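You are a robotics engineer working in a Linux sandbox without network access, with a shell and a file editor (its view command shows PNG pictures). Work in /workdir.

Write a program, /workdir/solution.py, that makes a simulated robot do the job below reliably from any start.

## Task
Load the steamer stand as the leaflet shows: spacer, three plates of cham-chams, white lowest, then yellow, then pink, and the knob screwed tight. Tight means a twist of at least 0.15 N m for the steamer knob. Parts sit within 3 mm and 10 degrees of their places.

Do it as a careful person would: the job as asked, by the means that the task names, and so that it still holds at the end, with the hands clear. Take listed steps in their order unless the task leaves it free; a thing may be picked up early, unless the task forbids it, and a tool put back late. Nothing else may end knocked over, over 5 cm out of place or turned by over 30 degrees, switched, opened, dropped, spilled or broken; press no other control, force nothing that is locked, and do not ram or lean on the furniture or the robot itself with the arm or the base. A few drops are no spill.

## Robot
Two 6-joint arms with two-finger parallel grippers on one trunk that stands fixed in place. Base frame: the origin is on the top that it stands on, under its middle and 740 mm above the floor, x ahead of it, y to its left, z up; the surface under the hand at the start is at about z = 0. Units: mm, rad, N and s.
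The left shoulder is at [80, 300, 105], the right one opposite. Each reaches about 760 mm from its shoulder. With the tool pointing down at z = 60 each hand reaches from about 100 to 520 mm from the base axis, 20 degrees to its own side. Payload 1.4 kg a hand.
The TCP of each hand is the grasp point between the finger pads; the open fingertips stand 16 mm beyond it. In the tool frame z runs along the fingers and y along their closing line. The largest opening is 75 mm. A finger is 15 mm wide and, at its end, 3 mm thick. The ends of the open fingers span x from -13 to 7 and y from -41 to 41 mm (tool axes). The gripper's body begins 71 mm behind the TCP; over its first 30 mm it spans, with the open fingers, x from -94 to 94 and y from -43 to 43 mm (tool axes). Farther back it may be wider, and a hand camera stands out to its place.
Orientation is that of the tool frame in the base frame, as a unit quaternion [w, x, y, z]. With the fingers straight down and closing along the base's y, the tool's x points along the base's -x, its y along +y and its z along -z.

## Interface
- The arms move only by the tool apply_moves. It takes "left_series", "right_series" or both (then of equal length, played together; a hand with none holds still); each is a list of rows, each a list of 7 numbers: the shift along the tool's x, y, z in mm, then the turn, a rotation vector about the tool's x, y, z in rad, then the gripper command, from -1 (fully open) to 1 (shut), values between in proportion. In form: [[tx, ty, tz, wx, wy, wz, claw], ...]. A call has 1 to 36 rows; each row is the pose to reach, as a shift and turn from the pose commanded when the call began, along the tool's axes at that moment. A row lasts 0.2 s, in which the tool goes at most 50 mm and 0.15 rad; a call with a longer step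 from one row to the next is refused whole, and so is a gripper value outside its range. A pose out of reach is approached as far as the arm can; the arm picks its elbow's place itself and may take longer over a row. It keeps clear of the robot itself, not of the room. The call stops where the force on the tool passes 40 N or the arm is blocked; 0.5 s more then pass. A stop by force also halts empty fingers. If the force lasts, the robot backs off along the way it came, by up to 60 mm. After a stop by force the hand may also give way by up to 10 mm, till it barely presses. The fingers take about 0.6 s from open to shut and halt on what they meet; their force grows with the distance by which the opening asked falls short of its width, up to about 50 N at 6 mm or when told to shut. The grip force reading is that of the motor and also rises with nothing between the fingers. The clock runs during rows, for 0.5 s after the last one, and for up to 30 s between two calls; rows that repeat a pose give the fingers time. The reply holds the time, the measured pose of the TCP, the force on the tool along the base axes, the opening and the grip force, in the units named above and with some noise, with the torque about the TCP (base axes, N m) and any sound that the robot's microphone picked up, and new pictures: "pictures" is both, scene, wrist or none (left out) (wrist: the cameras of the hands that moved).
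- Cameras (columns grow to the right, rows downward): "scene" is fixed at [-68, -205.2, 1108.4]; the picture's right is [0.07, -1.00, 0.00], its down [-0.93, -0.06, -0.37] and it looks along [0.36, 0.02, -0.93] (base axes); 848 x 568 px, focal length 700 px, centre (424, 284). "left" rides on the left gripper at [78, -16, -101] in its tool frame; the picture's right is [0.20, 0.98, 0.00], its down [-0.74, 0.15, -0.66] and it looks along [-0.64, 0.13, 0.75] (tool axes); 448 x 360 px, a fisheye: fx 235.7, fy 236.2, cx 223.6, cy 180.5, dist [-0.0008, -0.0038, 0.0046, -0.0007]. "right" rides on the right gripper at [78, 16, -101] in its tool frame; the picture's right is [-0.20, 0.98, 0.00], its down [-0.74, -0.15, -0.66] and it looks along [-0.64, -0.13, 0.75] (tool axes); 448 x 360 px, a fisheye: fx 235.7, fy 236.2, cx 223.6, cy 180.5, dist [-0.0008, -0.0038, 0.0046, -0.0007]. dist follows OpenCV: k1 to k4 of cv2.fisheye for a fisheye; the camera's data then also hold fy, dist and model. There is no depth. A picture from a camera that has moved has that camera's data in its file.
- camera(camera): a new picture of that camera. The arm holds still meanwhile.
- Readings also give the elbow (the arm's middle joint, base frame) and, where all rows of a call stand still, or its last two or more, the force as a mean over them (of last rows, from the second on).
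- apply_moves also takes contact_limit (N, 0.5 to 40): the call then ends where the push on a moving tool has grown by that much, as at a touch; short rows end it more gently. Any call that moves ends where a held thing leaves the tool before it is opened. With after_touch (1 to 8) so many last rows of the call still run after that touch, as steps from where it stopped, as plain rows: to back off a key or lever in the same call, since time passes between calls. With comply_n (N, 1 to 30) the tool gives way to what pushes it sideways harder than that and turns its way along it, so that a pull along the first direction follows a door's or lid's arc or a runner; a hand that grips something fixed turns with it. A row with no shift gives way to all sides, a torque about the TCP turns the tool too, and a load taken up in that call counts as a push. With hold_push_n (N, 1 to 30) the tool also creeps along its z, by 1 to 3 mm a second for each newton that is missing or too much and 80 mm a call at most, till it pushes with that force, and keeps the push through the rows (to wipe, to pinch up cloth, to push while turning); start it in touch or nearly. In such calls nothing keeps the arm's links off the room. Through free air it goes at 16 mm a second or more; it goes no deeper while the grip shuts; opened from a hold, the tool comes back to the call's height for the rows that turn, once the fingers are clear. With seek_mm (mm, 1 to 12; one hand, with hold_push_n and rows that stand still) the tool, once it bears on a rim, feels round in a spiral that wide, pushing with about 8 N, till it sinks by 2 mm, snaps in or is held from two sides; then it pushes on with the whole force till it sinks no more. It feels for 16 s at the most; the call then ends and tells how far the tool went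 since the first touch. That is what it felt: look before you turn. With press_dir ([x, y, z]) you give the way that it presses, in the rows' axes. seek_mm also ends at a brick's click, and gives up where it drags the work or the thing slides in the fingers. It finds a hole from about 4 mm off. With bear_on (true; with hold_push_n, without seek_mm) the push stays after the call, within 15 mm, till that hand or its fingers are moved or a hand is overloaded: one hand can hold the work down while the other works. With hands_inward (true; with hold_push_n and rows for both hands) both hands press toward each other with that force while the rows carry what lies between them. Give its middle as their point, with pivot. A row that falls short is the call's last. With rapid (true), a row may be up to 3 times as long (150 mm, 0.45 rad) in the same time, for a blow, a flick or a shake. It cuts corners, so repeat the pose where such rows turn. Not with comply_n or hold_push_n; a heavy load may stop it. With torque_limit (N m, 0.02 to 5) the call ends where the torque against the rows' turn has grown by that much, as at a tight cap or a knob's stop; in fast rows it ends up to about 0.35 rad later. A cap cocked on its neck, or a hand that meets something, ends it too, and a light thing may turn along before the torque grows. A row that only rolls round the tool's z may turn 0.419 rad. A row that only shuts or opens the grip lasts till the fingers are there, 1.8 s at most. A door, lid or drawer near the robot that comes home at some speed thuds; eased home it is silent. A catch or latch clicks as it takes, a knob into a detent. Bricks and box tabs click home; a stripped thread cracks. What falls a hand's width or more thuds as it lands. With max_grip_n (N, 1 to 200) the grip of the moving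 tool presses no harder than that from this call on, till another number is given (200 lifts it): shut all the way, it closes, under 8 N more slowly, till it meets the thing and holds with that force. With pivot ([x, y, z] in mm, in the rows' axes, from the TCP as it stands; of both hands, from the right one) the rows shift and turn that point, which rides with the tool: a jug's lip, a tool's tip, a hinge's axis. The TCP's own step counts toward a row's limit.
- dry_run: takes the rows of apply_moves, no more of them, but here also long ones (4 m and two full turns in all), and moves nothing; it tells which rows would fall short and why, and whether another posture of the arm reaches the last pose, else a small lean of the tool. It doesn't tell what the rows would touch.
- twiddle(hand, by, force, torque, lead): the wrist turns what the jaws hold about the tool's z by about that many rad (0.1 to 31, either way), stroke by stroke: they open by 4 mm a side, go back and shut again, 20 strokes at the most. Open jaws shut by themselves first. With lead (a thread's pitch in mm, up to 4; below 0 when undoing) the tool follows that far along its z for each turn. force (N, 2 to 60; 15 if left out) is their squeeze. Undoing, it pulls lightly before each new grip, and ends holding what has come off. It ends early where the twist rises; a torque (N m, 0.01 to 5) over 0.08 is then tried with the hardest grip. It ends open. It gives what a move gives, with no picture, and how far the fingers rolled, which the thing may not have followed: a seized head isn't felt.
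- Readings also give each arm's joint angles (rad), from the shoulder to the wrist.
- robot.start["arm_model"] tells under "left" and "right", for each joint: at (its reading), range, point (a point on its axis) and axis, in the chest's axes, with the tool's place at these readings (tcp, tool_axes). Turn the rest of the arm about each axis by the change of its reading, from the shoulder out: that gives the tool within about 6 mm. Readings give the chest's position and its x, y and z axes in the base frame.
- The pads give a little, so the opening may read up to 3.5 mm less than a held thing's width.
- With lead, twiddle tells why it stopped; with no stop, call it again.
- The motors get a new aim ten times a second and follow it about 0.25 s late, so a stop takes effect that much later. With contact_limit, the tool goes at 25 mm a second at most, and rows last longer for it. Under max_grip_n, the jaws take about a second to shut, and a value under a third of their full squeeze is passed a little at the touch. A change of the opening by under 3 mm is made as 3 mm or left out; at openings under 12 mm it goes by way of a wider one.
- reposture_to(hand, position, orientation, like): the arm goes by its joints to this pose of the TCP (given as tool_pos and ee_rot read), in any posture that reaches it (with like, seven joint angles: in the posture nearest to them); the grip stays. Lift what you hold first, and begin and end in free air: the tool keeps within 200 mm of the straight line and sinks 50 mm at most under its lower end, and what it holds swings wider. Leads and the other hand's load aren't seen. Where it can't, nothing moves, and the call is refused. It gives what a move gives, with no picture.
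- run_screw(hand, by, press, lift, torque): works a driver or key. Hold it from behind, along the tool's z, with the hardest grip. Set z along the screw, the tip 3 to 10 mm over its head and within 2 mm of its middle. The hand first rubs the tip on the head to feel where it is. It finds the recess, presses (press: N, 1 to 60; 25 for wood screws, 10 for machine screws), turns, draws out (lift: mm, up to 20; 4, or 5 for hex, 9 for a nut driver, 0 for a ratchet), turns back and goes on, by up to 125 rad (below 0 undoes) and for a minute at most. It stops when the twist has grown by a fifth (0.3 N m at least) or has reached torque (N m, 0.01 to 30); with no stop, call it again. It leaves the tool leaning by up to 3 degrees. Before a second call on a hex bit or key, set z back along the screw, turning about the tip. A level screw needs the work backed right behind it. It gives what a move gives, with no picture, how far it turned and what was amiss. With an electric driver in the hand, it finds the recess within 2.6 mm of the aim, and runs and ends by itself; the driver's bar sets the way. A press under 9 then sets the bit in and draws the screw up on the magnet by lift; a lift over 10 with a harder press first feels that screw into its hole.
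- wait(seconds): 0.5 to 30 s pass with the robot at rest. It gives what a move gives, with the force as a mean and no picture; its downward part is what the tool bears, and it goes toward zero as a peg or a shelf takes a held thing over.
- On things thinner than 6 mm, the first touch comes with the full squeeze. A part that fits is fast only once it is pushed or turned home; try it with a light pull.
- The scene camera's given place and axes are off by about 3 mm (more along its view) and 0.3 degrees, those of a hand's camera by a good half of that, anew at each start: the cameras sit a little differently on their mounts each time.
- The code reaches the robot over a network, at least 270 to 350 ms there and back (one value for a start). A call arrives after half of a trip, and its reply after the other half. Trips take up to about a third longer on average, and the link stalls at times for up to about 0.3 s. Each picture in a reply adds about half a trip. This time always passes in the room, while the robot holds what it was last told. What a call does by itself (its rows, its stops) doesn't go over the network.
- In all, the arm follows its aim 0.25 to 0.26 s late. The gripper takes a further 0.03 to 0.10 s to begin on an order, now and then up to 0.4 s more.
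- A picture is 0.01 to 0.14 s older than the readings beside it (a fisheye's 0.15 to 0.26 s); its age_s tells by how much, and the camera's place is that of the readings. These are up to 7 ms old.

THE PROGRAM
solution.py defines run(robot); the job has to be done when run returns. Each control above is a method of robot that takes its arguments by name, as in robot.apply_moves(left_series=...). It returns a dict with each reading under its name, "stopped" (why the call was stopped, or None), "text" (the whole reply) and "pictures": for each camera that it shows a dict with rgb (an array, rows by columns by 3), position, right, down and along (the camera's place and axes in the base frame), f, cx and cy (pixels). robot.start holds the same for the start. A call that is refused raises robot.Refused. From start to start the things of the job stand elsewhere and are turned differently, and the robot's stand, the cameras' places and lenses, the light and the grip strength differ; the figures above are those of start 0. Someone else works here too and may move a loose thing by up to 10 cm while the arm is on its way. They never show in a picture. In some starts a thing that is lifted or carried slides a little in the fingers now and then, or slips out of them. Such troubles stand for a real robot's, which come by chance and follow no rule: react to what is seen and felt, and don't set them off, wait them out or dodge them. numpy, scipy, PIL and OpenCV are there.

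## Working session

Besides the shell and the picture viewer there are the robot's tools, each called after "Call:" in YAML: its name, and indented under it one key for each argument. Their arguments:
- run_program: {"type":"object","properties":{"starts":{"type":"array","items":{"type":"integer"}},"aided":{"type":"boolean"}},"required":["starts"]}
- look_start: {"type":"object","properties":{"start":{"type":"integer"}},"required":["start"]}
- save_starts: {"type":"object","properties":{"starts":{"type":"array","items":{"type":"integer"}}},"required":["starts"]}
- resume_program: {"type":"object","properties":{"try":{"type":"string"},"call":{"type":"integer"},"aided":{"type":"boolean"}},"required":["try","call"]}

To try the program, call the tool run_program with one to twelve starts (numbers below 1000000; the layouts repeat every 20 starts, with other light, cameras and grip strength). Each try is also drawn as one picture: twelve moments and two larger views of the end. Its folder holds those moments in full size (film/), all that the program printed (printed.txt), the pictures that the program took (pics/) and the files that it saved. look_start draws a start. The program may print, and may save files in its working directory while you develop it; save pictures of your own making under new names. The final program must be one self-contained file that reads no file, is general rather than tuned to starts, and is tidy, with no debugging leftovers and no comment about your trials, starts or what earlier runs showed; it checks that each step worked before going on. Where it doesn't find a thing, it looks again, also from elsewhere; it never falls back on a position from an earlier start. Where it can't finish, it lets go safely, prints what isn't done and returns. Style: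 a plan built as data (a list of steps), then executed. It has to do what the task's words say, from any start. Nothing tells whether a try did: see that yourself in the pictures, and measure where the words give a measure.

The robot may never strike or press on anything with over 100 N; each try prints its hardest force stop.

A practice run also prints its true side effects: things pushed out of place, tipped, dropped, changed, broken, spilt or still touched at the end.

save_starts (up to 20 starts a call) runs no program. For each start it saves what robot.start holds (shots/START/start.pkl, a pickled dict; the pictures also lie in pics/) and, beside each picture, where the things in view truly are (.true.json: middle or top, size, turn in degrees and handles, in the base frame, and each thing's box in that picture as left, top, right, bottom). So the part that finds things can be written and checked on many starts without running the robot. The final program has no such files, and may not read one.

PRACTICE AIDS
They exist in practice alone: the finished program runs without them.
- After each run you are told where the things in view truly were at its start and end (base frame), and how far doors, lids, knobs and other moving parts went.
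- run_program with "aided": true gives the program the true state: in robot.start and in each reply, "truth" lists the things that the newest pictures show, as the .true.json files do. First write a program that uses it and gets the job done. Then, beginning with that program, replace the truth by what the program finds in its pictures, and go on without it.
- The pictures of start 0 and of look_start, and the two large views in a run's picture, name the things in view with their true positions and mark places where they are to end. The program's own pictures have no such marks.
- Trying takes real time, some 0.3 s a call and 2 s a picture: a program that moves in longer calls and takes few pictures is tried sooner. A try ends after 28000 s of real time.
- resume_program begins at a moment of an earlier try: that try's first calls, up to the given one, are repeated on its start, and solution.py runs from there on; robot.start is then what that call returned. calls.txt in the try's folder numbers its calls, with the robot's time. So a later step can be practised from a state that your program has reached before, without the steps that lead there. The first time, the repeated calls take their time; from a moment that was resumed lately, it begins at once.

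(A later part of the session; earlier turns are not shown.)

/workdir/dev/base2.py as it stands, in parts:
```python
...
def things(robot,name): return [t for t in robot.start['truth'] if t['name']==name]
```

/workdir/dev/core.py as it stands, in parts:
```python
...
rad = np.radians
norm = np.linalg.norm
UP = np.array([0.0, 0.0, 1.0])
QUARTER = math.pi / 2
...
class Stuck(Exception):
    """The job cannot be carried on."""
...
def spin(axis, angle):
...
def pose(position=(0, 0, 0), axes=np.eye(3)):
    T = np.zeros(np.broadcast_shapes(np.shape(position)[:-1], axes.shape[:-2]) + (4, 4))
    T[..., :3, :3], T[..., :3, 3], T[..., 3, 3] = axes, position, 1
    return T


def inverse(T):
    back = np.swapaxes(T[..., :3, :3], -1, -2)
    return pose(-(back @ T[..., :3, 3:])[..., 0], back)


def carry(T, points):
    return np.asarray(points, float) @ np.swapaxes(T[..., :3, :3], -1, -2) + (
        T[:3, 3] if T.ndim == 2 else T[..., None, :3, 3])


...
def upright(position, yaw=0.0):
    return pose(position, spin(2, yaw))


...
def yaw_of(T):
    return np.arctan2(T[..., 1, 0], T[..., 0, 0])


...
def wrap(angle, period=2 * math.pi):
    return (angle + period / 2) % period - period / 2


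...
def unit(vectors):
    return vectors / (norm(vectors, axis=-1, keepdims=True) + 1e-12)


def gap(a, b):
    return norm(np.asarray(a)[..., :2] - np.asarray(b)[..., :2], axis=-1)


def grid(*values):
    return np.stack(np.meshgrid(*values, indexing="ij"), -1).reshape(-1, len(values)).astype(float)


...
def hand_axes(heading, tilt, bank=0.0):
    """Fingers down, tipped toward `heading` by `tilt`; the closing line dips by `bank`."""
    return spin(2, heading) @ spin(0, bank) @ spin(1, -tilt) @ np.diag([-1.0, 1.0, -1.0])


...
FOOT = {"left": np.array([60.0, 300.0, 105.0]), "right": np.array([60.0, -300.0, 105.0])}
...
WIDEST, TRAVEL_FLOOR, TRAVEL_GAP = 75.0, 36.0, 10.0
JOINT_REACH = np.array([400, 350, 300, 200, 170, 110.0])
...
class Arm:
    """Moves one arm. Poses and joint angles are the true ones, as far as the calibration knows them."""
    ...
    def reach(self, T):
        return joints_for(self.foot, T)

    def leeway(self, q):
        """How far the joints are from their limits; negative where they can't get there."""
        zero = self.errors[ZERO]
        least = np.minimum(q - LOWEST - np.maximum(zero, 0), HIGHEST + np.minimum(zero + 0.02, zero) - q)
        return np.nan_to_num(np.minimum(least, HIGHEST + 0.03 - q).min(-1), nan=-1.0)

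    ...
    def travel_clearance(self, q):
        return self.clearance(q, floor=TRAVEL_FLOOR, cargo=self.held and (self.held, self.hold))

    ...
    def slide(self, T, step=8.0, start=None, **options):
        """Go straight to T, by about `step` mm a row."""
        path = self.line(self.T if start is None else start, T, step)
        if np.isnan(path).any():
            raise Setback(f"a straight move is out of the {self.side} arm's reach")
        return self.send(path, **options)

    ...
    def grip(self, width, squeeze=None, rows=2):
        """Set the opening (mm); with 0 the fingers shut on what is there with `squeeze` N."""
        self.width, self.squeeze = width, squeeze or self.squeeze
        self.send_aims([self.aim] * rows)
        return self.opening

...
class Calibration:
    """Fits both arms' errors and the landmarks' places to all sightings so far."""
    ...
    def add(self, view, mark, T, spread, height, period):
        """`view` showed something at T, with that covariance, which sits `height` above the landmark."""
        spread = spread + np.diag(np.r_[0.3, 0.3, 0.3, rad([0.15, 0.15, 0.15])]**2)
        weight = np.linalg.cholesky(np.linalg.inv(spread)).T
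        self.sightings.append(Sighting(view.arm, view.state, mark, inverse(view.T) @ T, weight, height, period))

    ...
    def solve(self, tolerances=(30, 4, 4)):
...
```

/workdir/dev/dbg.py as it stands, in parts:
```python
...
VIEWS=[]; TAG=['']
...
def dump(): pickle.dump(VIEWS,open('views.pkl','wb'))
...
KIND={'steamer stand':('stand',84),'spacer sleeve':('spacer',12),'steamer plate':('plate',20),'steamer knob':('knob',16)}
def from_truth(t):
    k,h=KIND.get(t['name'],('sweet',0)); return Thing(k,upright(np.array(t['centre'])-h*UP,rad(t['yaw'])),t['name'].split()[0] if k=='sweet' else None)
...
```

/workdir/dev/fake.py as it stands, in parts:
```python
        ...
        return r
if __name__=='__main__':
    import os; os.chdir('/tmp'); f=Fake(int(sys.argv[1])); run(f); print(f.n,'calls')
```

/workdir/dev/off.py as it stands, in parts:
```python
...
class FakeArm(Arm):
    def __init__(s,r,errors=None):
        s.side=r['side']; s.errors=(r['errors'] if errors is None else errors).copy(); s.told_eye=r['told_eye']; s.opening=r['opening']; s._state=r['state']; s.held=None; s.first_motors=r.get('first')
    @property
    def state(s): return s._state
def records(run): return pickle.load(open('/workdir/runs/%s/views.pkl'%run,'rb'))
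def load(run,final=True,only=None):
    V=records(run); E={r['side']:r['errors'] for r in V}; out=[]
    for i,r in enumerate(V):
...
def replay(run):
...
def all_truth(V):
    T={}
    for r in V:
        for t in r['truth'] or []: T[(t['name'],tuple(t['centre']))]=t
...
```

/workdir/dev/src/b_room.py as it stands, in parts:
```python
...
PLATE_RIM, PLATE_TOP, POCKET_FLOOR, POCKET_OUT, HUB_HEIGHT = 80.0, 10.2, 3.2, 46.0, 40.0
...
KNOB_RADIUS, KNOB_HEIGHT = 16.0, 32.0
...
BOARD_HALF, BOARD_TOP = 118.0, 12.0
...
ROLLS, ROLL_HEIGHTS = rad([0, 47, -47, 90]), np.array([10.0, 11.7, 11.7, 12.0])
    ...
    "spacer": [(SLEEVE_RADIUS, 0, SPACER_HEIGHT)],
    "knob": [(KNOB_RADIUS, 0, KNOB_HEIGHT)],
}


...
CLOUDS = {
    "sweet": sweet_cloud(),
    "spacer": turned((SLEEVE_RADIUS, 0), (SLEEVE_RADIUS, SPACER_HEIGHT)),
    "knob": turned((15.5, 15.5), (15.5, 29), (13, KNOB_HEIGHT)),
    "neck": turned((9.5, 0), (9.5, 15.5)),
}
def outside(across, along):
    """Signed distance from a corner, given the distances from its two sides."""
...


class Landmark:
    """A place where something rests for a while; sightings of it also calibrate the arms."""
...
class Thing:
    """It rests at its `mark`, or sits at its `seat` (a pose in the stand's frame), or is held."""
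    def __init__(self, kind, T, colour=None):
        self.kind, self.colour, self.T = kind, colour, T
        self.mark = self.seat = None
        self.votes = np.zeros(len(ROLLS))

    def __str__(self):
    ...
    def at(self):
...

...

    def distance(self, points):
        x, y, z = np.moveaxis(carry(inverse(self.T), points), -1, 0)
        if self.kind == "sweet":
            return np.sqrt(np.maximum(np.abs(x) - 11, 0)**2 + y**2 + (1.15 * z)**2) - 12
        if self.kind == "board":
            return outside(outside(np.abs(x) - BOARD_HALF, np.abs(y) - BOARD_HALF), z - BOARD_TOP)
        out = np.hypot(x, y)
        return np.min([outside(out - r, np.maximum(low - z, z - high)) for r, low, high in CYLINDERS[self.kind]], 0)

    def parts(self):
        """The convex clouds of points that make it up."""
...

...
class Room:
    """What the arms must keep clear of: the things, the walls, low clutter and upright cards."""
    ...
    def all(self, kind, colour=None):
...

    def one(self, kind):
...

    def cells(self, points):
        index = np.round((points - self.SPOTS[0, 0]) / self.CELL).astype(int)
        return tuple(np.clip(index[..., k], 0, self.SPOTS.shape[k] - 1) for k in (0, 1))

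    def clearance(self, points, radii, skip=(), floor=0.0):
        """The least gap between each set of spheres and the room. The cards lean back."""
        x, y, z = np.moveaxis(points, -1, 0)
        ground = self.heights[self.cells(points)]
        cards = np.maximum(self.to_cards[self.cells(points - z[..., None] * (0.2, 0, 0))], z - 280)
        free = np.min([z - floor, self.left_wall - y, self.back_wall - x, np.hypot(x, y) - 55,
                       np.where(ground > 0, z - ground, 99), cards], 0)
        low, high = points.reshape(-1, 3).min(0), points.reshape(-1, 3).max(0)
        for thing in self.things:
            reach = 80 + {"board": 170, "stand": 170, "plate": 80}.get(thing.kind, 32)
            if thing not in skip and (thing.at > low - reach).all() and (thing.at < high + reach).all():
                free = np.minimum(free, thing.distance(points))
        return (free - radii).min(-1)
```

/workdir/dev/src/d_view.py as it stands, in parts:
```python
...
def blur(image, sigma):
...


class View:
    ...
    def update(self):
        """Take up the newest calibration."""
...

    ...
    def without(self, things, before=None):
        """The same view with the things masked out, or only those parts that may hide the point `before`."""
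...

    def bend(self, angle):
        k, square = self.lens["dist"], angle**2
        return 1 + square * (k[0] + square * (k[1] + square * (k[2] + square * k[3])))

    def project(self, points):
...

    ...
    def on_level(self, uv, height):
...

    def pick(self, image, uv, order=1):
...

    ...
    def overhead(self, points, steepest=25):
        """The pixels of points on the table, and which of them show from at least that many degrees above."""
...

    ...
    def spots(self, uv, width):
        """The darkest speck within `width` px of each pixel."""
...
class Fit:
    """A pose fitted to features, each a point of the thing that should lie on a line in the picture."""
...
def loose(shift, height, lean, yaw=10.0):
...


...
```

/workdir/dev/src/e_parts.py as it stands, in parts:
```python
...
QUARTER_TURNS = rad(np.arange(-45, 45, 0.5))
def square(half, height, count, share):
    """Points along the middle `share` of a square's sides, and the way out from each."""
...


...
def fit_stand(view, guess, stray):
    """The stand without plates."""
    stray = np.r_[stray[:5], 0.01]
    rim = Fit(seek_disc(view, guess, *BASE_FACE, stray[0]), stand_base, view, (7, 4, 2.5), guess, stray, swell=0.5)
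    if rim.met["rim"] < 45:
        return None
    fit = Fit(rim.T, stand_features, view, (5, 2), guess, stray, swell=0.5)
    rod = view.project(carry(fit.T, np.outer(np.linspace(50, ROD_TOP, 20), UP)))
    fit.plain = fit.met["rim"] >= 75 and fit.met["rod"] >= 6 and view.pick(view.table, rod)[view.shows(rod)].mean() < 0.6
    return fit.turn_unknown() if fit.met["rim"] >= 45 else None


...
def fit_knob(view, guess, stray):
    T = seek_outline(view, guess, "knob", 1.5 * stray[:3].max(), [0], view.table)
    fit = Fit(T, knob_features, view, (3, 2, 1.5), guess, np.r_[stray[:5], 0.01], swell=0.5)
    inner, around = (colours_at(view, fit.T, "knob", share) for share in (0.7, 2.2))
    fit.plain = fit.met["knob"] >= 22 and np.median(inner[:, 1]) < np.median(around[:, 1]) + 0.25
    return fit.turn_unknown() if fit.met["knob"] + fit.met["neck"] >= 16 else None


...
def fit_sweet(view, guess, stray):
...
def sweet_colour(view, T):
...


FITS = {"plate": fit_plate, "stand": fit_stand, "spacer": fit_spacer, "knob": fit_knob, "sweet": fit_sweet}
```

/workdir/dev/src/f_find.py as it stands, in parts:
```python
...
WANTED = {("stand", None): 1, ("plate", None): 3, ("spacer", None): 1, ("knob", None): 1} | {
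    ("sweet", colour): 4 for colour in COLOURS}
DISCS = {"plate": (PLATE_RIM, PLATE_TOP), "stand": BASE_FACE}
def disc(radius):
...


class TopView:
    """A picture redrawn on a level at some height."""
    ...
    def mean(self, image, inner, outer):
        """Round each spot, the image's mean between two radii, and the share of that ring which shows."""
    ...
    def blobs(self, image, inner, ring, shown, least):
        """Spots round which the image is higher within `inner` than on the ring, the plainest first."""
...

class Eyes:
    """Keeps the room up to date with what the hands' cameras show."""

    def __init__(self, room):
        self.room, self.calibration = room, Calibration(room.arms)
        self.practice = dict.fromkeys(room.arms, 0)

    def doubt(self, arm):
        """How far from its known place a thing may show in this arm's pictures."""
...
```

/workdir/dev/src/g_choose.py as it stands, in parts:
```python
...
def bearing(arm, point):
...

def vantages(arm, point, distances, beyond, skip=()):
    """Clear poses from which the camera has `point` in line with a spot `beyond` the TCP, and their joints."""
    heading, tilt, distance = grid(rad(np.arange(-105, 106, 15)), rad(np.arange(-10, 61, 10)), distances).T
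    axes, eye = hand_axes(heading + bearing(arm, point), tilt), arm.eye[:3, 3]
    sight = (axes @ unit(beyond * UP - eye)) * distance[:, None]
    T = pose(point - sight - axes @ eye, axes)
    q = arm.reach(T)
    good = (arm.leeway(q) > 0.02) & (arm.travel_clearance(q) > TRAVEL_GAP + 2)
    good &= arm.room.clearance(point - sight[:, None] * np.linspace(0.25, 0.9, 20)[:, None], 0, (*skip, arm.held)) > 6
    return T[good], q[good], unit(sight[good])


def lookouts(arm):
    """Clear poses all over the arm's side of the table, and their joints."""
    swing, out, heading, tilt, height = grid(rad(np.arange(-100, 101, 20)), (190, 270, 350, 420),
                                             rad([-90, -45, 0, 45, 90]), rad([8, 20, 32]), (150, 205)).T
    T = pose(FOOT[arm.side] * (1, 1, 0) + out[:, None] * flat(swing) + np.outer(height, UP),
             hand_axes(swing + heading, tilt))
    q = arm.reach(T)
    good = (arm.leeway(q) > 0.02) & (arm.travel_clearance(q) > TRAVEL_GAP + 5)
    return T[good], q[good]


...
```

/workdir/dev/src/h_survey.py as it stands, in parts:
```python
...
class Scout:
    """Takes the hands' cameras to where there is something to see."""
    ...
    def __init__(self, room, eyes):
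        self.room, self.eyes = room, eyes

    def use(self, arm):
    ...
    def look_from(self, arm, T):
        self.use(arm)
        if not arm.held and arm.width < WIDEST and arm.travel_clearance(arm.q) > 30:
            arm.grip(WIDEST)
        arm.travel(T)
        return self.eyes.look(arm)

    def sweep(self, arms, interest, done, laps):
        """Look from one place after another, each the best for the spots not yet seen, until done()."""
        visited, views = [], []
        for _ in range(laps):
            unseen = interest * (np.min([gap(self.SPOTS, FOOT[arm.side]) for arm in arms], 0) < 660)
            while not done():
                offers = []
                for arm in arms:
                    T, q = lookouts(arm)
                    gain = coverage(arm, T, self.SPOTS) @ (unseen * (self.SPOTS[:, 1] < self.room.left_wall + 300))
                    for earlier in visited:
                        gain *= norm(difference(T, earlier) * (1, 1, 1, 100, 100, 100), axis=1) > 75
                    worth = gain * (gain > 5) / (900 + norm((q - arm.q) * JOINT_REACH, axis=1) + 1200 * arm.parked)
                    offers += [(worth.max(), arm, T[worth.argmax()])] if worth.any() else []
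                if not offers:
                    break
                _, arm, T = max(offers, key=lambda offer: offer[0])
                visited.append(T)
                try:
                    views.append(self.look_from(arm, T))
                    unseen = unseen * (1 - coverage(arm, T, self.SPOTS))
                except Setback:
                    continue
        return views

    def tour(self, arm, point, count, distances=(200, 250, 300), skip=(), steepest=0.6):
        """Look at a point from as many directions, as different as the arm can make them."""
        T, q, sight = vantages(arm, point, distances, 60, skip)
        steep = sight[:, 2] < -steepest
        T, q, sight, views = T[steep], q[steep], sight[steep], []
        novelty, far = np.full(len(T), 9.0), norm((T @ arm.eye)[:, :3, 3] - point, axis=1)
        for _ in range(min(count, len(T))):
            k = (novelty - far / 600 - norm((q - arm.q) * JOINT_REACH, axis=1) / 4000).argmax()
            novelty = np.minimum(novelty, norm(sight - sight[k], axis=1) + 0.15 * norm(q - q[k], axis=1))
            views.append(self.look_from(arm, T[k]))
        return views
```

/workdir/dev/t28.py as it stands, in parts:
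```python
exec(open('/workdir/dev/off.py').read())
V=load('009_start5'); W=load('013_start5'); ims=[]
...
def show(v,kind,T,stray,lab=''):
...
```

View /workdir/dev/v/a.png

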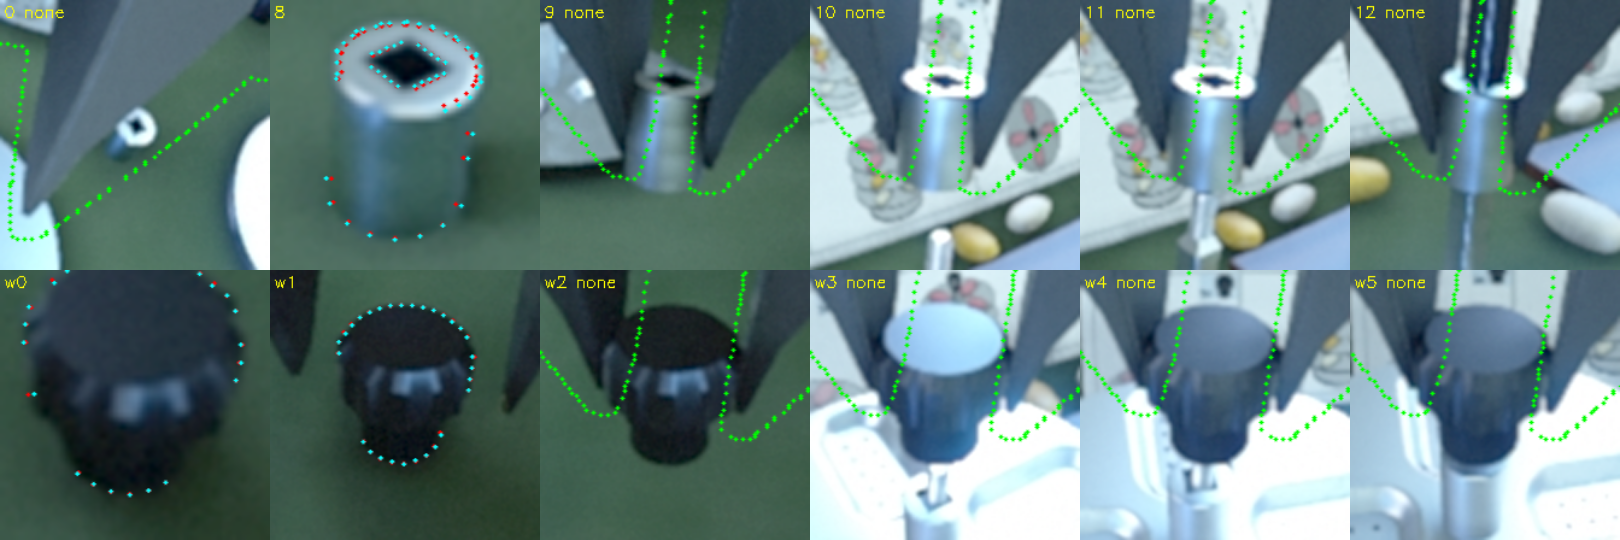

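```bash
cd /workdir/dev; python3 - <<'E'
p='src/e_parts.py'; s=open(p).read()
s=s.replace("fit = Fit(rim.T, stand_features, view, (5, 2), guess, stray, swell=0.5)","fit = Fit(rim.T, stand_features, view, (np.clip(round(100 * stray[3]), 2, 5), 2), guess, stray, swell=0.5)")
s=s.replace('fit.plain = fit.met["knob"] >= 22 and','fit.plain = fit.met["knob"] >= 18 and sum(fit.met.values()) >= 25 and')
open(p,'w').write(s)
p='src/b_room.py'; s=open(p).read()
s=s.replace('''    "knob": [(KNOB_RADIUS, 0, KNOB_HEIGHT)],
''','''    "knob": [(KNOB_RADIUS, 0, KNOB_HEIGHT)],
    "stack": [(PLATE_RIM, 33, 140), (KNOB_RADIUS, 0, 190)],
''')
s=s.replace("z - BOARD_TOP)\n        out","z - BOARD_TOP + 4)\n        out")
s=s.replace('''        self.mark = self.seat = None
        self.votes = np.zeros(len(ROLLS))
''','''        self.mark = self.seat = None
        self.bed, self.askew, self.votes = 0.0, False, np.zeros(len(ROLLS))
''')
s=s.replace('''    def distance(self, points):''','''    @property
    def roll_is_sure(self):
        return np.diff(np.sort(self.votes))[-1] >= 12

    def distance(self, points):''')
s=s.replace('''    def cells(self''','''    def loose(self, kind=None, colour=None):
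        return [t for t in self.things if t.kind not in ("stand", "board") and t.mark
                and kind in (None, t.kind) and colour in (None, t.colour)]

    def stacked(self, kind, colour=None):
        return [t for t in self.all(kind, colour) if t.stacked]

    @property
    def top(self):
        return max(self.stacked("plate"), key=lambda plate: plate.seat[2, 3], default=None)

    def off_board(self, points):
        """How far outside the board's edge the points lie."""
        if not (board := self.one("board")):
            return np.full(np.shape(points)[:-1], 999.0)
        return outside(*np.moveaxis(np.abs(carry(inverse(board.T), points))[..., :2] - BOARD_HALF, -1, 0))

    def lay(self, thing):
        """Work out what a resting thing lies on, and so how high it is."""
        off = self.off_board(carry(thing.T, [(0, 0, 0), (-12, 0, 0), (12, 0, 0)]))
        thing.bed = BOARD_TOP * (off[0] < -4)
        thing.askew = thing.kind == "sweet" and off[0] >= -4 and off.min() < 14
        height = thing.bed + (ROLL_HEIGHTS[thing.votes.argmax()] if thing.kind == "sweet" else 0)
        thing.mark.height, thing.mark.doubt = (13.0, 3.0) if thing.askew else (height, 0.5 if thing.kind == "sweet" else 0.2)

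    def put(self, thing, T):
        thing.T, thing.seat, thing.mark = T, None, Landmark(T, T[2, 3])
        self.lay(thing)

    def cells(self''')
s=s.replace('reach = 80 + {"board": 170, "stand": 170, "plate": 80}','reach = 80 + {"board": 170, "stand": 170, "stack": 190, "plate": 80}')
open(p,'w').write(s)
p='src/d_view.py'; s=open(p).read()
s=s.replace('''    def bend(''','''    def unmasked(self):
        view = copy.copy(self)
        view.free = np.ones_like(self.free)
        return view

    def bend(''')
open(p,'w').write(s)

p='src/f_find.py'; s=open(p).read()
s=s[:s.index("class Eyes:")]+'''def likely_spots(view, kind):
    """Where the picture may show a thing of that kind."""
    if kind in DISCS:
        radius = DISCS[kind][0]
        return TopView(view, 9).blobs(1 - view.table, radius - 7, (radius + 8, radius + 18), 0.55, 0.55)[:4]
    if kind == "sweet":
        return TopView(view, 14).blobs(view.logs[..., 0], 9, (26, 34), 0.8, 0.2)[:20]
    return TopView(view, 14).blobs(1 - view.table, 7, (30, 38), 0.8, 0.35)[:10]


def fit_lying(view, thing, doubt):
    """A resting cham-cham, tried in each way that it can lie; the picture votes on them."""
    if thing.askew:
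        return fit_sweet(view, thing.T, loose(doubt, 2, 0.3, 0.3))
    T, fits = thing.T, {}
    for k in np.argsort(-thing.votes, kind="stable")[:1 if thing.votes.max() - np.sort(thing.votes)[-2] > 40 else 4]:
        middle = view.on_level(view.project(T[:3, 3]), thing.bed + ROLL_HEIGHTS[k])
        guess = pose(middle, spin(2, yaw_of(T)) @ spin(0, ROLLS[k]))
        if fit := fit_sweet(view, guess, loose(2, 1, 0.02, 0.2) if fits else loose(doubt, 1, 0.02, 0.3)):
            fits[k], T = fit, fit.T
    if not fits:
        return None
    best = max(fits.values(), key=lambda fit: fit.score)
    if best.score > 28 and thing.votes.max() - np.sort(thing.votes)[-2] <= 40:
        thing.votes += [max(fits[k].score - best.score, -20) if k in fits else -20 for k in range(len(ROLLS))]
    best.T = upright(best.at, yaw_of(best.T))
    return best


class Eyes:
    """Keeps the room up to date with what the hands' cameras show."""

    def __init__(self, room):
        self.room, self.calibration = room, Calibration(room.arms)
        self.practice = dict.fromkeys(room.arms, 0)
        self.sought, self.hunches = list(DISCS), []

    def doubt(self, arm):
        """How far from its known place a thing may show in this arm's pictures."""
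        return 7 + 40 / (1 + self.practice[arm])**1.5

    def missing(self):
        return [wanted for wanted, count in WANTED.items()
                if len(self.room.all(*wanted)) < count and wanted[0] in self.sought]

    def look(self, arm):
        view = arm.look()
        self.follow(view, self.room.things)
        self.discover(view)
        self.push_wall(view)
        return view

    def refresh(self, view):
        self.calibration.solve()
        view.update()
        for thing in self.room.things:
            if thing.mark:
                thing.T = thing.mark.T
                self.room.lay(thing)
        if stand := self.room.one("stand"):
            for thing in self.room.things:
                if thing.stacked:
                    thing.T = stand.T @ thing.seat

    def sightings_of(self, mark):
        return [sighting for sighting in self.calibration.sightings if sighting.mark is mark]

    def follow(self, view, things):
        """Measure anew those of the things that the picture should show, and forget any that has gone."""
        top = self.room.top
        for thing in [t for t in things if t is top or (t.mark and not (top and t.kind == "stand"))]:
            far, large = norm(view.at - thing.at), thing.kind in DISCS
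            known = len(self.sightings_of(thing.mark))
            if far > (460 if large else 380 if known < 6 else 230):
                continue
            points = thing.parts()[0]
            clear = view.without([t for t in self.room.things if t is not thing], points.mean(0))
            uv, shown = clear.overhead(points, 18)
            if shown.mean() < (0.4 if large else 0.7):
                continue
            if fit := self.measure(clear, thing, self.doubt(view.arm) + (15 if large else 4) * (known == 1)):
                self.record(view, thing, fit)
            elif thing.mark and far < 330 and shown.mean() > 0.85:
                if view.pick(view.table, uv.mean(0) + 0.7 * (uv - uv.mean(0))).mean() > (0.3 if large else 0.9):
                    self.room.things.remove(thing)
        self.refresh(view)

    @staticmethod
    def measure(view, thing, doubt):
        if thing.kind == "sweet":
            return fit_lying(view, thing, doubt)
        stray = loose(doubt, doubt, doubt / 400 + 0.04 * thing.stacked) if thing.kind in DISCS else loose(doubt, 1, 0.02)
        return FITS[thing.kind](view, thing.T, stray)

    def record(self, view, thing, fit):
        """Pass a sighting on to the calibration. Of a small thing only the direction counts."""
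        view.seen[thing] = inverse(view.T) @ fit.T
        owner, height, spread = thing, 0.0, fit.spread.copy()
        far, sight = norm(fit.at - view.at), unit(fit.at - view.at)
        if thing.stacked:
            owner, height = self.room.one("stand"), thing.seat[2, 3]
            spread += np.diag(np.r_[0.3, 0.3, 0.5, rad([1.5, 1.5, 2])]**2)
            if abs(fit.at[2] - height) > 2 + self.doubt(view.arm) / 4:
                return
        elif thing.kind not in DISCS:
            spread = np.diag([*[(0.4 + far / 300)**2] * 3, 9, 9, spread[5, 5] + (far / 5000)**2])
            spread[:3, :3] += 900 * np.outer(sight, sight)
        off = norm(np.cross(fit.at - thing.at, sight))
        if self.doubt(view.arm) < 10 and len(self.sightings_of(owner.mark)) > 1 and off > 4 + far / 80:
            owner.mark = Landmark(pose(fit.at, owner.T[:3, :3]), owner.mark.height, owner.mark.doubt)
        self.calibration.add(view, owner.mark, fit.T, spread, height, math.pi if thing.kind == "sweet" else QUARTER)
        self.practice[view.arm] += thing.kind in DISCS

    def discover(self, view):
        """Look for what is missing. What isn't plain enough is kept as a hunch."""
        room, doubt = self.room, self.doubt(view.arm)
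        for kind in sorted({kind for kind, _ in self.missing()}, key=("plate", "stand", "sweet", "spacer", "knob").index):
            large, clear = kind in DISCS, view.without(room.things)
            for spot in likely_spots(clear, kind):
                if norm(view.at - spot) > 440 or not self.may_lie_at(kind, spot):
                    continue
                bed = BOARD_TOP * (room.off_board(spot) < 0)
                middle = view.on_level(view.project(spot), bed + (9 if large else 10 if kind == "sweet" else 15))
                guess = upright([*middle[:2], bed + 10 * (kind == "sweet")])
                fit = FITS[kind](view if large else clear, guess,
                                 loose(doubt, doubt, doubt / 400) if large else loose(7, 2, 0.03))
                if not fit or abs(fit.at[2] - guess[2, 3]) > doubt or not self.may_lie_at(kind, fit.at):
                    continue
                thing = Thing(kind, fit.T, sweet_colour(view, fit.T) if kind == "sweet" else None)
                if not fit.plain:
                    self.hunches.append(thing)
                elif (kind, thing.colour) in self.missing():
                    room.put(thing, upright([*fit.at[:2], guess[2, 3]], yaw_of(fit.T)))
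                    room.things.append(thing)
                    self.record(view, thing, fit)
                    self.refresh(view)

    def may_lie_at(self, kind, point):
        """Whether the place is within reach and free of everything that is known."""
        room, point, size = self.room, point * (1, 1, 0), DISCS[kind][0] - 25 if kind in DISCS else 4
        return (min(gap(point, foot) for foot in FOOT.values()) < 680 and point[0] > 0
                and all(t.distance(point + 8 * UP) > size for t in room.things if t.kind != "board" and t.at[2] < 30)
                and (kind in DISCS or room.to_cards[room.cells(point)] > 0))

    def push_wall(self, view):
        """The wall on the left stands beyond the plates, and beyond the farthest bare table that has been seen."""
        edges = [self.room.left_wall] + [plate.at[1] + PLATE_RIM + 12 for plate in self.room.loose("plate")]
        if view.at[1] > self.room.left_wall - 400:
            top = TopView(view, 0)
            share, shown = top.mean(view.table, 0, 20)
            edges += list(top.spots[(share > 0.9) & (shown > 0.9), 1] + 18 - 1.5 * self.doubt(view.arm))
        self.room.left_wall = max(edges)

    def chart(self, views):
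        """Map what isn't bare table: the board, the upright cards and the low clutter."""
        room, cell, x = self.room, Room.CELL, Room.SPOTS[..., 0]
        votes, bare = np.zeros((2, *x.shape))
        for view in views:
            view.update()
            uv, shown = view.without(room.things).overhead(Room.SPOTS)
            votes, bare = votes + shown, bare + shown * view.pick(view.table, uv)
        covered = bare < 0.35 * votes
        room.things = [thing for thing in room.things if thing.kind != "board"]
        if (T := board_on(np.where(votes > 0, covered, 0.5))) is not None:
            room.things.append(Thing("board", T))
        covered &= (room.off_board(Room.SPOTS) > 10) & (Room.SPOTS[..., 1] < room.left_wall)
        cards = ndimage.binary_opening(covered & (x > Room.FAR), disc(20 / cell))
        room.to_cards = cell * (ndimage.distance_transform_edt(~cards) - ndimage.distance_transform_edt(cards))
        if not cards.any():
            room.to_cards = Room.FAR - x
        clutter = np.zeros(x.shape, "uint8")
        low = ndimage.binary_opening(covered & (x > 110) & (x <= Room.FAR), disc(1)).astype("uint8")
        for contour in cv2.findContours(low, cv2.RETR_EXTERNAL, cv2.CHAIN_APPROX_SIMPLE)[0]:
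            if cv2.contourArea(cv2.convexHull(contour)) * cell**2 > 5000:
                cv2.fillConvexPoly(clutter, cv2.convexHull(contour), 1)
        room.heights = clutter * np.minimum(8 + cell * ndimage.distance_transform_edt(clutter), Room.CLUTTER)


def board_on(covered):
    """The pose of the square board on a map of the table, if there is one."""
    covered, tries = blur(covered.astype("float32"), 1.0), []
    (inner, _), (outer, _) = (square(BOARD_HALF + d, 0, 15, 0.9) for d in (-5, 5))

    def score(T):
        within, around = (ndimage.map_coordinates(covered, np.moveaxis(
            (carry(T, ring) - Room.SPOTS[0, 0])[..., :2] / Room.CELL, -1, 0), order=1) for ring in (inner, outer))
        return (within - around).mean(-1)

    filled = ndimage.uniform_filter(covered, int(1.8 * BOARD_HALF / Room.CELL))[::2, ::2] > 0.8
    places = Room.SPOTS[::2, ::2][filled & (Room.SPOTS[::2, ::2, 0] < Room.FAR)]
    if not len(places):
        return None
    tries = [upright(places, yaw) for yaw in QUARTER_TURNS[::8]]
    best = max((T[score(T).argmax()] for T in tries), key=score)
    x, y, yaw = grid(np.arange(-6, 7), np.arange(-6, 7), rad(np.arange(-3, 3.1, 0.5))).T
    near = upright(best[:3, 3] + np.c_[x, y, 0 * x], yaw_of(best) + yaw)
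    return near[score(near).argmax()] if score(near).max() > 0.5 else None
'''
open(p,'w').write(s)

p='src/h_survey.py'; s=open(p).read()
s=s.replace('''        self.room, self.eyes = room, eyes
''','''        self.room, self.eyes, self.tried = room, eyes, []

    @property
    def arms(self):
        """The arms that have been calibrated."""
        return [arm for arm in self.room.arms if self.eyes.practice[arm] >= 2]
''')
s=s.replace('''        if not arm.held and arm.width < WIDEST and arm.travel_clearance(arm.q) > 30:
            arm.grip(WIDEST)
''','')
s=s.replace('''            while not done():
                offers = []
''','''            while not done():
                if closer := self.follow_hunch(arms):
                    views += closer
                    continue
                offers = []
''')
s=s[:s.index("    def tour(self")]+'''    def follow_hunch(self, arms):
        """Take a closer look at something that may be a missing thing."""
        while self.eyes.hunches:
            hunch = self.eyes.hunches.pop(0)
            if (any(kind == hunch.kind for kind, _ in self.eyes.missing()) and self.eyes.may_lie_at(hunch.kind, hunch.at)
                    and all(gap(hunch.at, at) > 40 for at in self.tried)):
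                self.tried.append(hunch.at)
                for arm in sorted(arms, key=lambda arm: gap(hunch.at, FOOT[arm.side]) + 200 * arm.parked):
                    if views := self.tour(arm, hunch.at * (1, 1, 0) + 12 * UP, 1):
                        return views
        return []

    def tour(self, arm, point, count, skip=(), distances=(200, 250, 300, 360), liking=lambda sight: 0):
        """Look at a point from as many directions, as different as the arm can make them."""
        T, q, sight, far = vantages(arm, point, distances, skip)
        worth, views = liking(sight) - far / 500 - 3 * np.maximum(sight[:, 2] + 0.7, 0), []
        novelty = np.full(len(T), 9.0)
        for _ in range(min(count, len(T))):
            k = (worth + novelty - norm((q - arm.q) * JOINT_REACH, axis=1) / 3000).argmax()
            novelty = np.minimum(novelty, norm(sight - sight[k], axis=1) + 0.15 * norm(q - q[k], axis=1))
            try:
                views.append(self.look_from(arm, T[k]))
            except Setback:
                worth[k] = -99
        return views

    def find_discs(self):
        """Find the stand and the plates from high up, then calibrate each arm on them."""
        room = self.room
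        self.views = self.sweep(room.arms, np.ones(len(self.SPOTS)), lambda: not self.eyes.missing(), 3)
        self.require_all()
        room.heights = np.minimum(room.heights, Room.CLUTTER)
        for arm in room.arms:
            near = sorted(room.things, key=lambda thing: gap(thing.at, FOOT[arm.side]))
            for thing, count in zip(near, (2, 2) if gap(near[1].at, FOOT[arm.side]) < 600 else (3,)):
                self.views += self.tour(arm, thing.at, count, [thing])

    def find_small_things(self):
        """Look over the table round the stand, map it, and find everything else in those pictures."""
        eyes, stand = self.eyes, self.room.one("stand")
        near = (gap(self.SPOTS, stand.at) < 500) & (self.SPOTS[:, 1] < stand.at[1] + 250)
        self.views += self.sweep(self.arms, 1.0 * near, lambda: False, 1)
        views, eyes.sought = [view for view in self.views if view.arm in self.arms], list(FITS)
        eyes.chart(views)
        for view in views[::-1]:
            view.update()
            eyes.discover(view)
        for view in views:
            view.update()
            eyes.follow(view, [thing for thing in self.room.loose() if thing.kind != "plate" and thing not in view.seen])
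        eyes.chart(views)
        self.search(stand.at)

    def search(self, near):
        """Find whatever is missing, beginning round where it was last."""
        self.tried = []
        if self.eyes.missing():
            interest = 0.3 + 3 * (gap(self.SPOTS, near) < 150)
            self.sweep(self.arms, interest, lambda: not self.eyes.missing(), 3)
            self.require_all()

    def require_all(self):
        if missing := self.eyes.missing():
            raise Stuck("cannot find the " + ", ".join(str(Thing(kind, None, colour)) for kind, colour in missing))

    def make_sure_of_roll(self, thing):
        """Look at a cham-cham from the sides, from where its likeliest two rolls differ most in width."""
        def liking(sight):
            across = unit(np.cross(sight, thing.T[:3, 0])) @ thing.T[:3, :3]
            first, second = ((across @ spin(0, roll) @ CLOUDS["sweet"].T).max(1) for roll in ROLLS[np.argsort(-thing.votes)[:2]])
            return 0.6 * np.abs(first - second) - 1.5 * (sight @ thing.T[:3, 0])**2

        for turn in range(3):
            if thing.askew or thing.roll_is_sure or thing not in self.room.things:
                return
            arms = sorted(self.arms, key=lambda arm: gap(thing.at, FOOT[arm.side]) + 150 * arm.parked)
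            self.tour(arms[turn // 2 % len(arms)], thing.at, 1, [thing], (160, 200, 250), liking)
'''
open(p,'w').write(s)

p='src/g_choose.py'; s=open(p).read()
a=s.index("def vantages"); b=s.index("def lookouts")
s=s[:a]+'''def vantages(arm, point, distances, skip=()):
    """Clear poses that show `point` past the fingertips: also their joints, lines of sight and distances."""
    heading, tilt, distance = grid(rad(np.arange(-105, 106, 15)), rad(np.arange(-10, 51, 10)), distances).T
    axes, eye = hand_axes(heading + bearing(arm, point), tilt), arm.eye[:3, 3]
    sight = axes @ unit(80 * UP - eye)
    T = pose(point - sight * distance[:, None] - axes @ eye, axes)
    q = arm.reach(T)
    line = point - (sight * distance[:, None])[:, None] * np.linspace(0.2, 0.9, 24)[:, None]
    good = (arm.leeway(q) > 0.02) & (arm.travel_clearance(q) > TRAVEL_GAP + 4) & (sight[:, 2] < -0.45)
    good &= np.min([t.distance(line).min(1) for t in arm.room.things if t not in (*skip, arm.held)] + [distance], 0) > 8
    return T[good], q[good], sight[good], distance[good]


'''+s[b:]
open(p,'w').write(s)
E
cat > s1.py <<'E'
def run(robot):
  try:
    room=Room(); room.arms=[Arm(robot,side,room) for side in FOOT]; eyes=Eyes(room); sc=Scout(room,eyes)
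    for arm in room.arms: arm.slide(pose([*arm.T[:2,3],215],hand_axes(0,rad(30))),15)
    sc.find_discs(); n=len(VIEWS); sc.find_small_things(); m=len(VIEWS)
    for t in room.loose('sweet'): sc.make_sure_of_roll(t)
    print('views',n,m,len(VIEWS),list(eyes.practice.values()),'cpu',round(time.process_time()))
  finally:
    dump(); pickle.dump(dict(things=[(t.kind,t.colour,t.T,t.votes) for t in room.things],heights=room.heights,to_cards=room.to_cards,wall=room.left_wall,errors={a.side:a.errors for a in room.arms},practice=list(eyes.practice.values())),open('room.pkl','wb'))
E
python3 build.py dbg.py s1.py
cat > t34.py <<'E'
exec(open('/workdir/dev/off.py').read())
import sys
def compare(room,AT):
    out=[]
    for t in room.things:
        if t.kind=='board': out.append('board %s %.0f'%(t.at[:2].round(),np.degrees(yaw_of(t.T)))); continue
        m=[x for x in AT if (x['name'] in KIND or 'cham' in x['name']) and from_truth(x).kind==t.kind and from_truth(x).colour==t.colour and gap(x['centre'],t.at)<25]
        if not m: out.append('%s@%s?'%(t,t.at[:2].round())); continue
        x=from_truth(m[0]); d=t.at-x.at; tilt=m[0].get('tilt',0); dy=np.degrees(wrap(yaw_of(t.T)-yaw_of(x.T),math.pi if t.kind=='sweet' else QUARTER))*(t.kind not in('knob','stand'))
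        if norm(d)>2.5 or abs(dy)>4 or t.kind=='sweet' and (tilt%180 or t.askew or t.roll or not t.roll_is_sure):
            out.append('%s d%s y%.0f'%(t,d.round(),dy)+(' tilt%d %s'%(tilt,'askew' if t.askew else (t.votes-t.votes.max()).round()) if t.kind=='sweet' else ''))
    return out
if __name__=='__main__':
  for run in sys.argv[1:]:
    room,eyes,views=replay(run); V=[]; t0=time.time()
    for v in views: eyes.follow(v,room.things); eyes.discover(v); eyes.push_wall(v); V.append(v)
    t1=time.time(); eyes.sought=list(FITS); eyes.chart(V)
    for v in V[::-1]: v.update(); eyes.discover(v)
    for v in V: v.update(); eyes.follow(v,[t for t in room.loose() if t.kind!='plate' and t not in v.seen])
    eyes.chart(V)
    print(run,'missing',eyes.missing(),'wall',round(room.left_wall),len(eyes.calibration.sightings),'%.0fs %.0fs'%(t1-t0,time.time()-t1),len(eyes.hunches)); print('   '+'\n   '.join(compare(room,all_truth([v.rec for v in V]))))
E
python3 t34.py 018_start0 018_start16 018_start7 018_start9
```

```text
018_start0 missing [('sweet', 'pink')] wall 441 77 3s 8s 21
   white cham-cham d[ 1.  2. -2.] y-7 tilt14 [  0. -17.  -1. -12.]
   yellow cham-cham d[0. 2. 0.] y-1 tilt0 [  0. -26.  -3. -40.]
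   pink cham-cham d[1. 2. 0.] y-0 tilt0 [  0. -11.  -9. -38.]
   yellow cham-cham d[-0.  2.  0.] y2 tilt0 [  0. -40. -10.  -6.]
   knob@[385.   8.]?
   pink cham-cham d[-1.  2. -0.] y-1 tilt0 [  0.  -6. -87. -31.]
   yellow cham-cham d[0. 2. 0.] y1 tilt15 [ -2. -14.  -5.   0.]
   pink cham-cham d[ -1.   3. -10.] y0 tilt0 [ -0. -20.   0. -37.]
   white cham-cham d[ -2.  -4. -10.] y-1 tilt0 [-14. -20.   0. -40.]
   white cham-cham d[  5.  -3. -12.] y2 tilt0 [  0.  -9.  -8. -10.]
   board [ 363. -383.] 0
018_start16 missing [('plate', None)] wall 899 72 2s 6s 18
   pink cham-cham d[-1.  0.  0.] y-0 tilt0 [  0. -10. -50. -24.]
   yellow cham-cham d[-1. -0.  0.] y1 tilt0 [  0. -46.  -7. -12.]
   yellow cham-cham d[-1. -0.  0.] y-0 tilt0 [  0. -11. -52. -36.]
   yellow cham-cham d[-1.  0.  0.] y1 tilt0 [  0. -33. -11. -10.]
   pink cham-cham d[  4.   1. -10.] y3 tilt0 [-3.  0. -8. -6.]
   yellow cham-cham d[  4.  -2. -10.] y1 tilt0 [-7. -8. -2.  0.]
   white cham-cham d[-0. -0.  0.] y-0 tilt0 [  0. -64.  -3. -23.]
   pink cham-cham d[ 0. -1.  0.] y1 tilt0 [  0. -20.  -2.  -7.]
   white cham-cham d[ 1. -1.  0.] y-0 tilt0 [  0. -21.  -8.  -8.]
   white cham-cham d[ 1. -0.  0.] y0 tilt0 [ 0. -8. -4. -7.]
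   knob@[388. 541.]?
   white cham-cham d[-0.  1. -0.] y2 tilt47 [-40.   0. -40. -31.]
   board [367. 115.] 0
018_start7 missing [] wall 547 79 4s 7s 19
   white cham-cham d[-0.  1. -0.] y-2 tilt0 [  0. -20.  -0.  -9.]
   white cham-cham d[-1.  1.  0.] y-0 tilt0 [  0.  -5. -48.  -1.]
   yellow cham-cham d[-2.  2.  2.] y-2 tilt0 [-45. -42. -43.   0.]
   white cham-cham d[ 0.  1. -0.] y0 tilt47 askew
   yellow cham-cham d[-0.  0.  0.] y-0 tilt0 [  0.  -7.  -8. -32.]
   yellow cham-cham d[0. 1. 0.] y0 tilt0 [  0. -11. -10. -20.]
   pink cham-cham d[-0.  1.  2.] y-0 tilt0 [ -0.   0.  -3. -20.]
   yellow cham-cham d[0. 1. 0.] y-0 tilt0 [  0.  -1. -22. -28.]
   pink cham-cham d[0. 1. 0.] y0 tilt0 [  0.  -1.  -3. -20.]
   white cham-cham d[ 4. -5. -8.] y2 tilt0 [ -3. -38.   0.  -5.]
   board [ 369. -285.] 0
018_start9 missing [] wall 711 76 2s 4s 6
   plate d[ 2. -2. -0.] y-1
   yellow cham-cham d[-4.  1.  0.] y-2 tilt0 [  0. -10. -34. -80.]
   white cham-cham d[  4.   0. -10.] y2 tilt0 [ -1. -38.  -5.   0.]
   pink cham-cham@[ 305. -183.]?
   pink cham-cham d[-7.  8.  2.] y-9 tilt0 [ -4.   0. -15. -13.]
   yellow cham-cham d[ -6.  -2. -10.] y-1 tilt0 [ -2. -12.   0.  -3.]
   white cham-cham d[ -4.  -4. -12.] y-0 tilt0 [  0.  -1. -19. -32.]
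   white cham-cham d[-3. -1.  0.] y-1 tilt0 [  0.  -6. -59. -47.]
   yellow cham-cham d[-4.  2.  0.] y-1 tilt0 [  0. -67.  -4. -49.]
   spacer d[-1.  3.  0.] y-0
   knob@[149. 289.]?
   yellow cham-cham d[-3.  3.  0.] y-1 tilt0 [  0. -30.  -8. -40.]
   pink cham-cham d[-2.  3.  0.] y0 tilt0 [  0. -27. -16. -10.]
   pink cham-cham d[-9.  3. -0.] y-4 tilt47 [-40. -40.   0. -25.]
   white cham-cham d[-5.  4. -0.] y-1 tilt0 [0. 0. 0. 0.]
   board [357. -53.] -5
```

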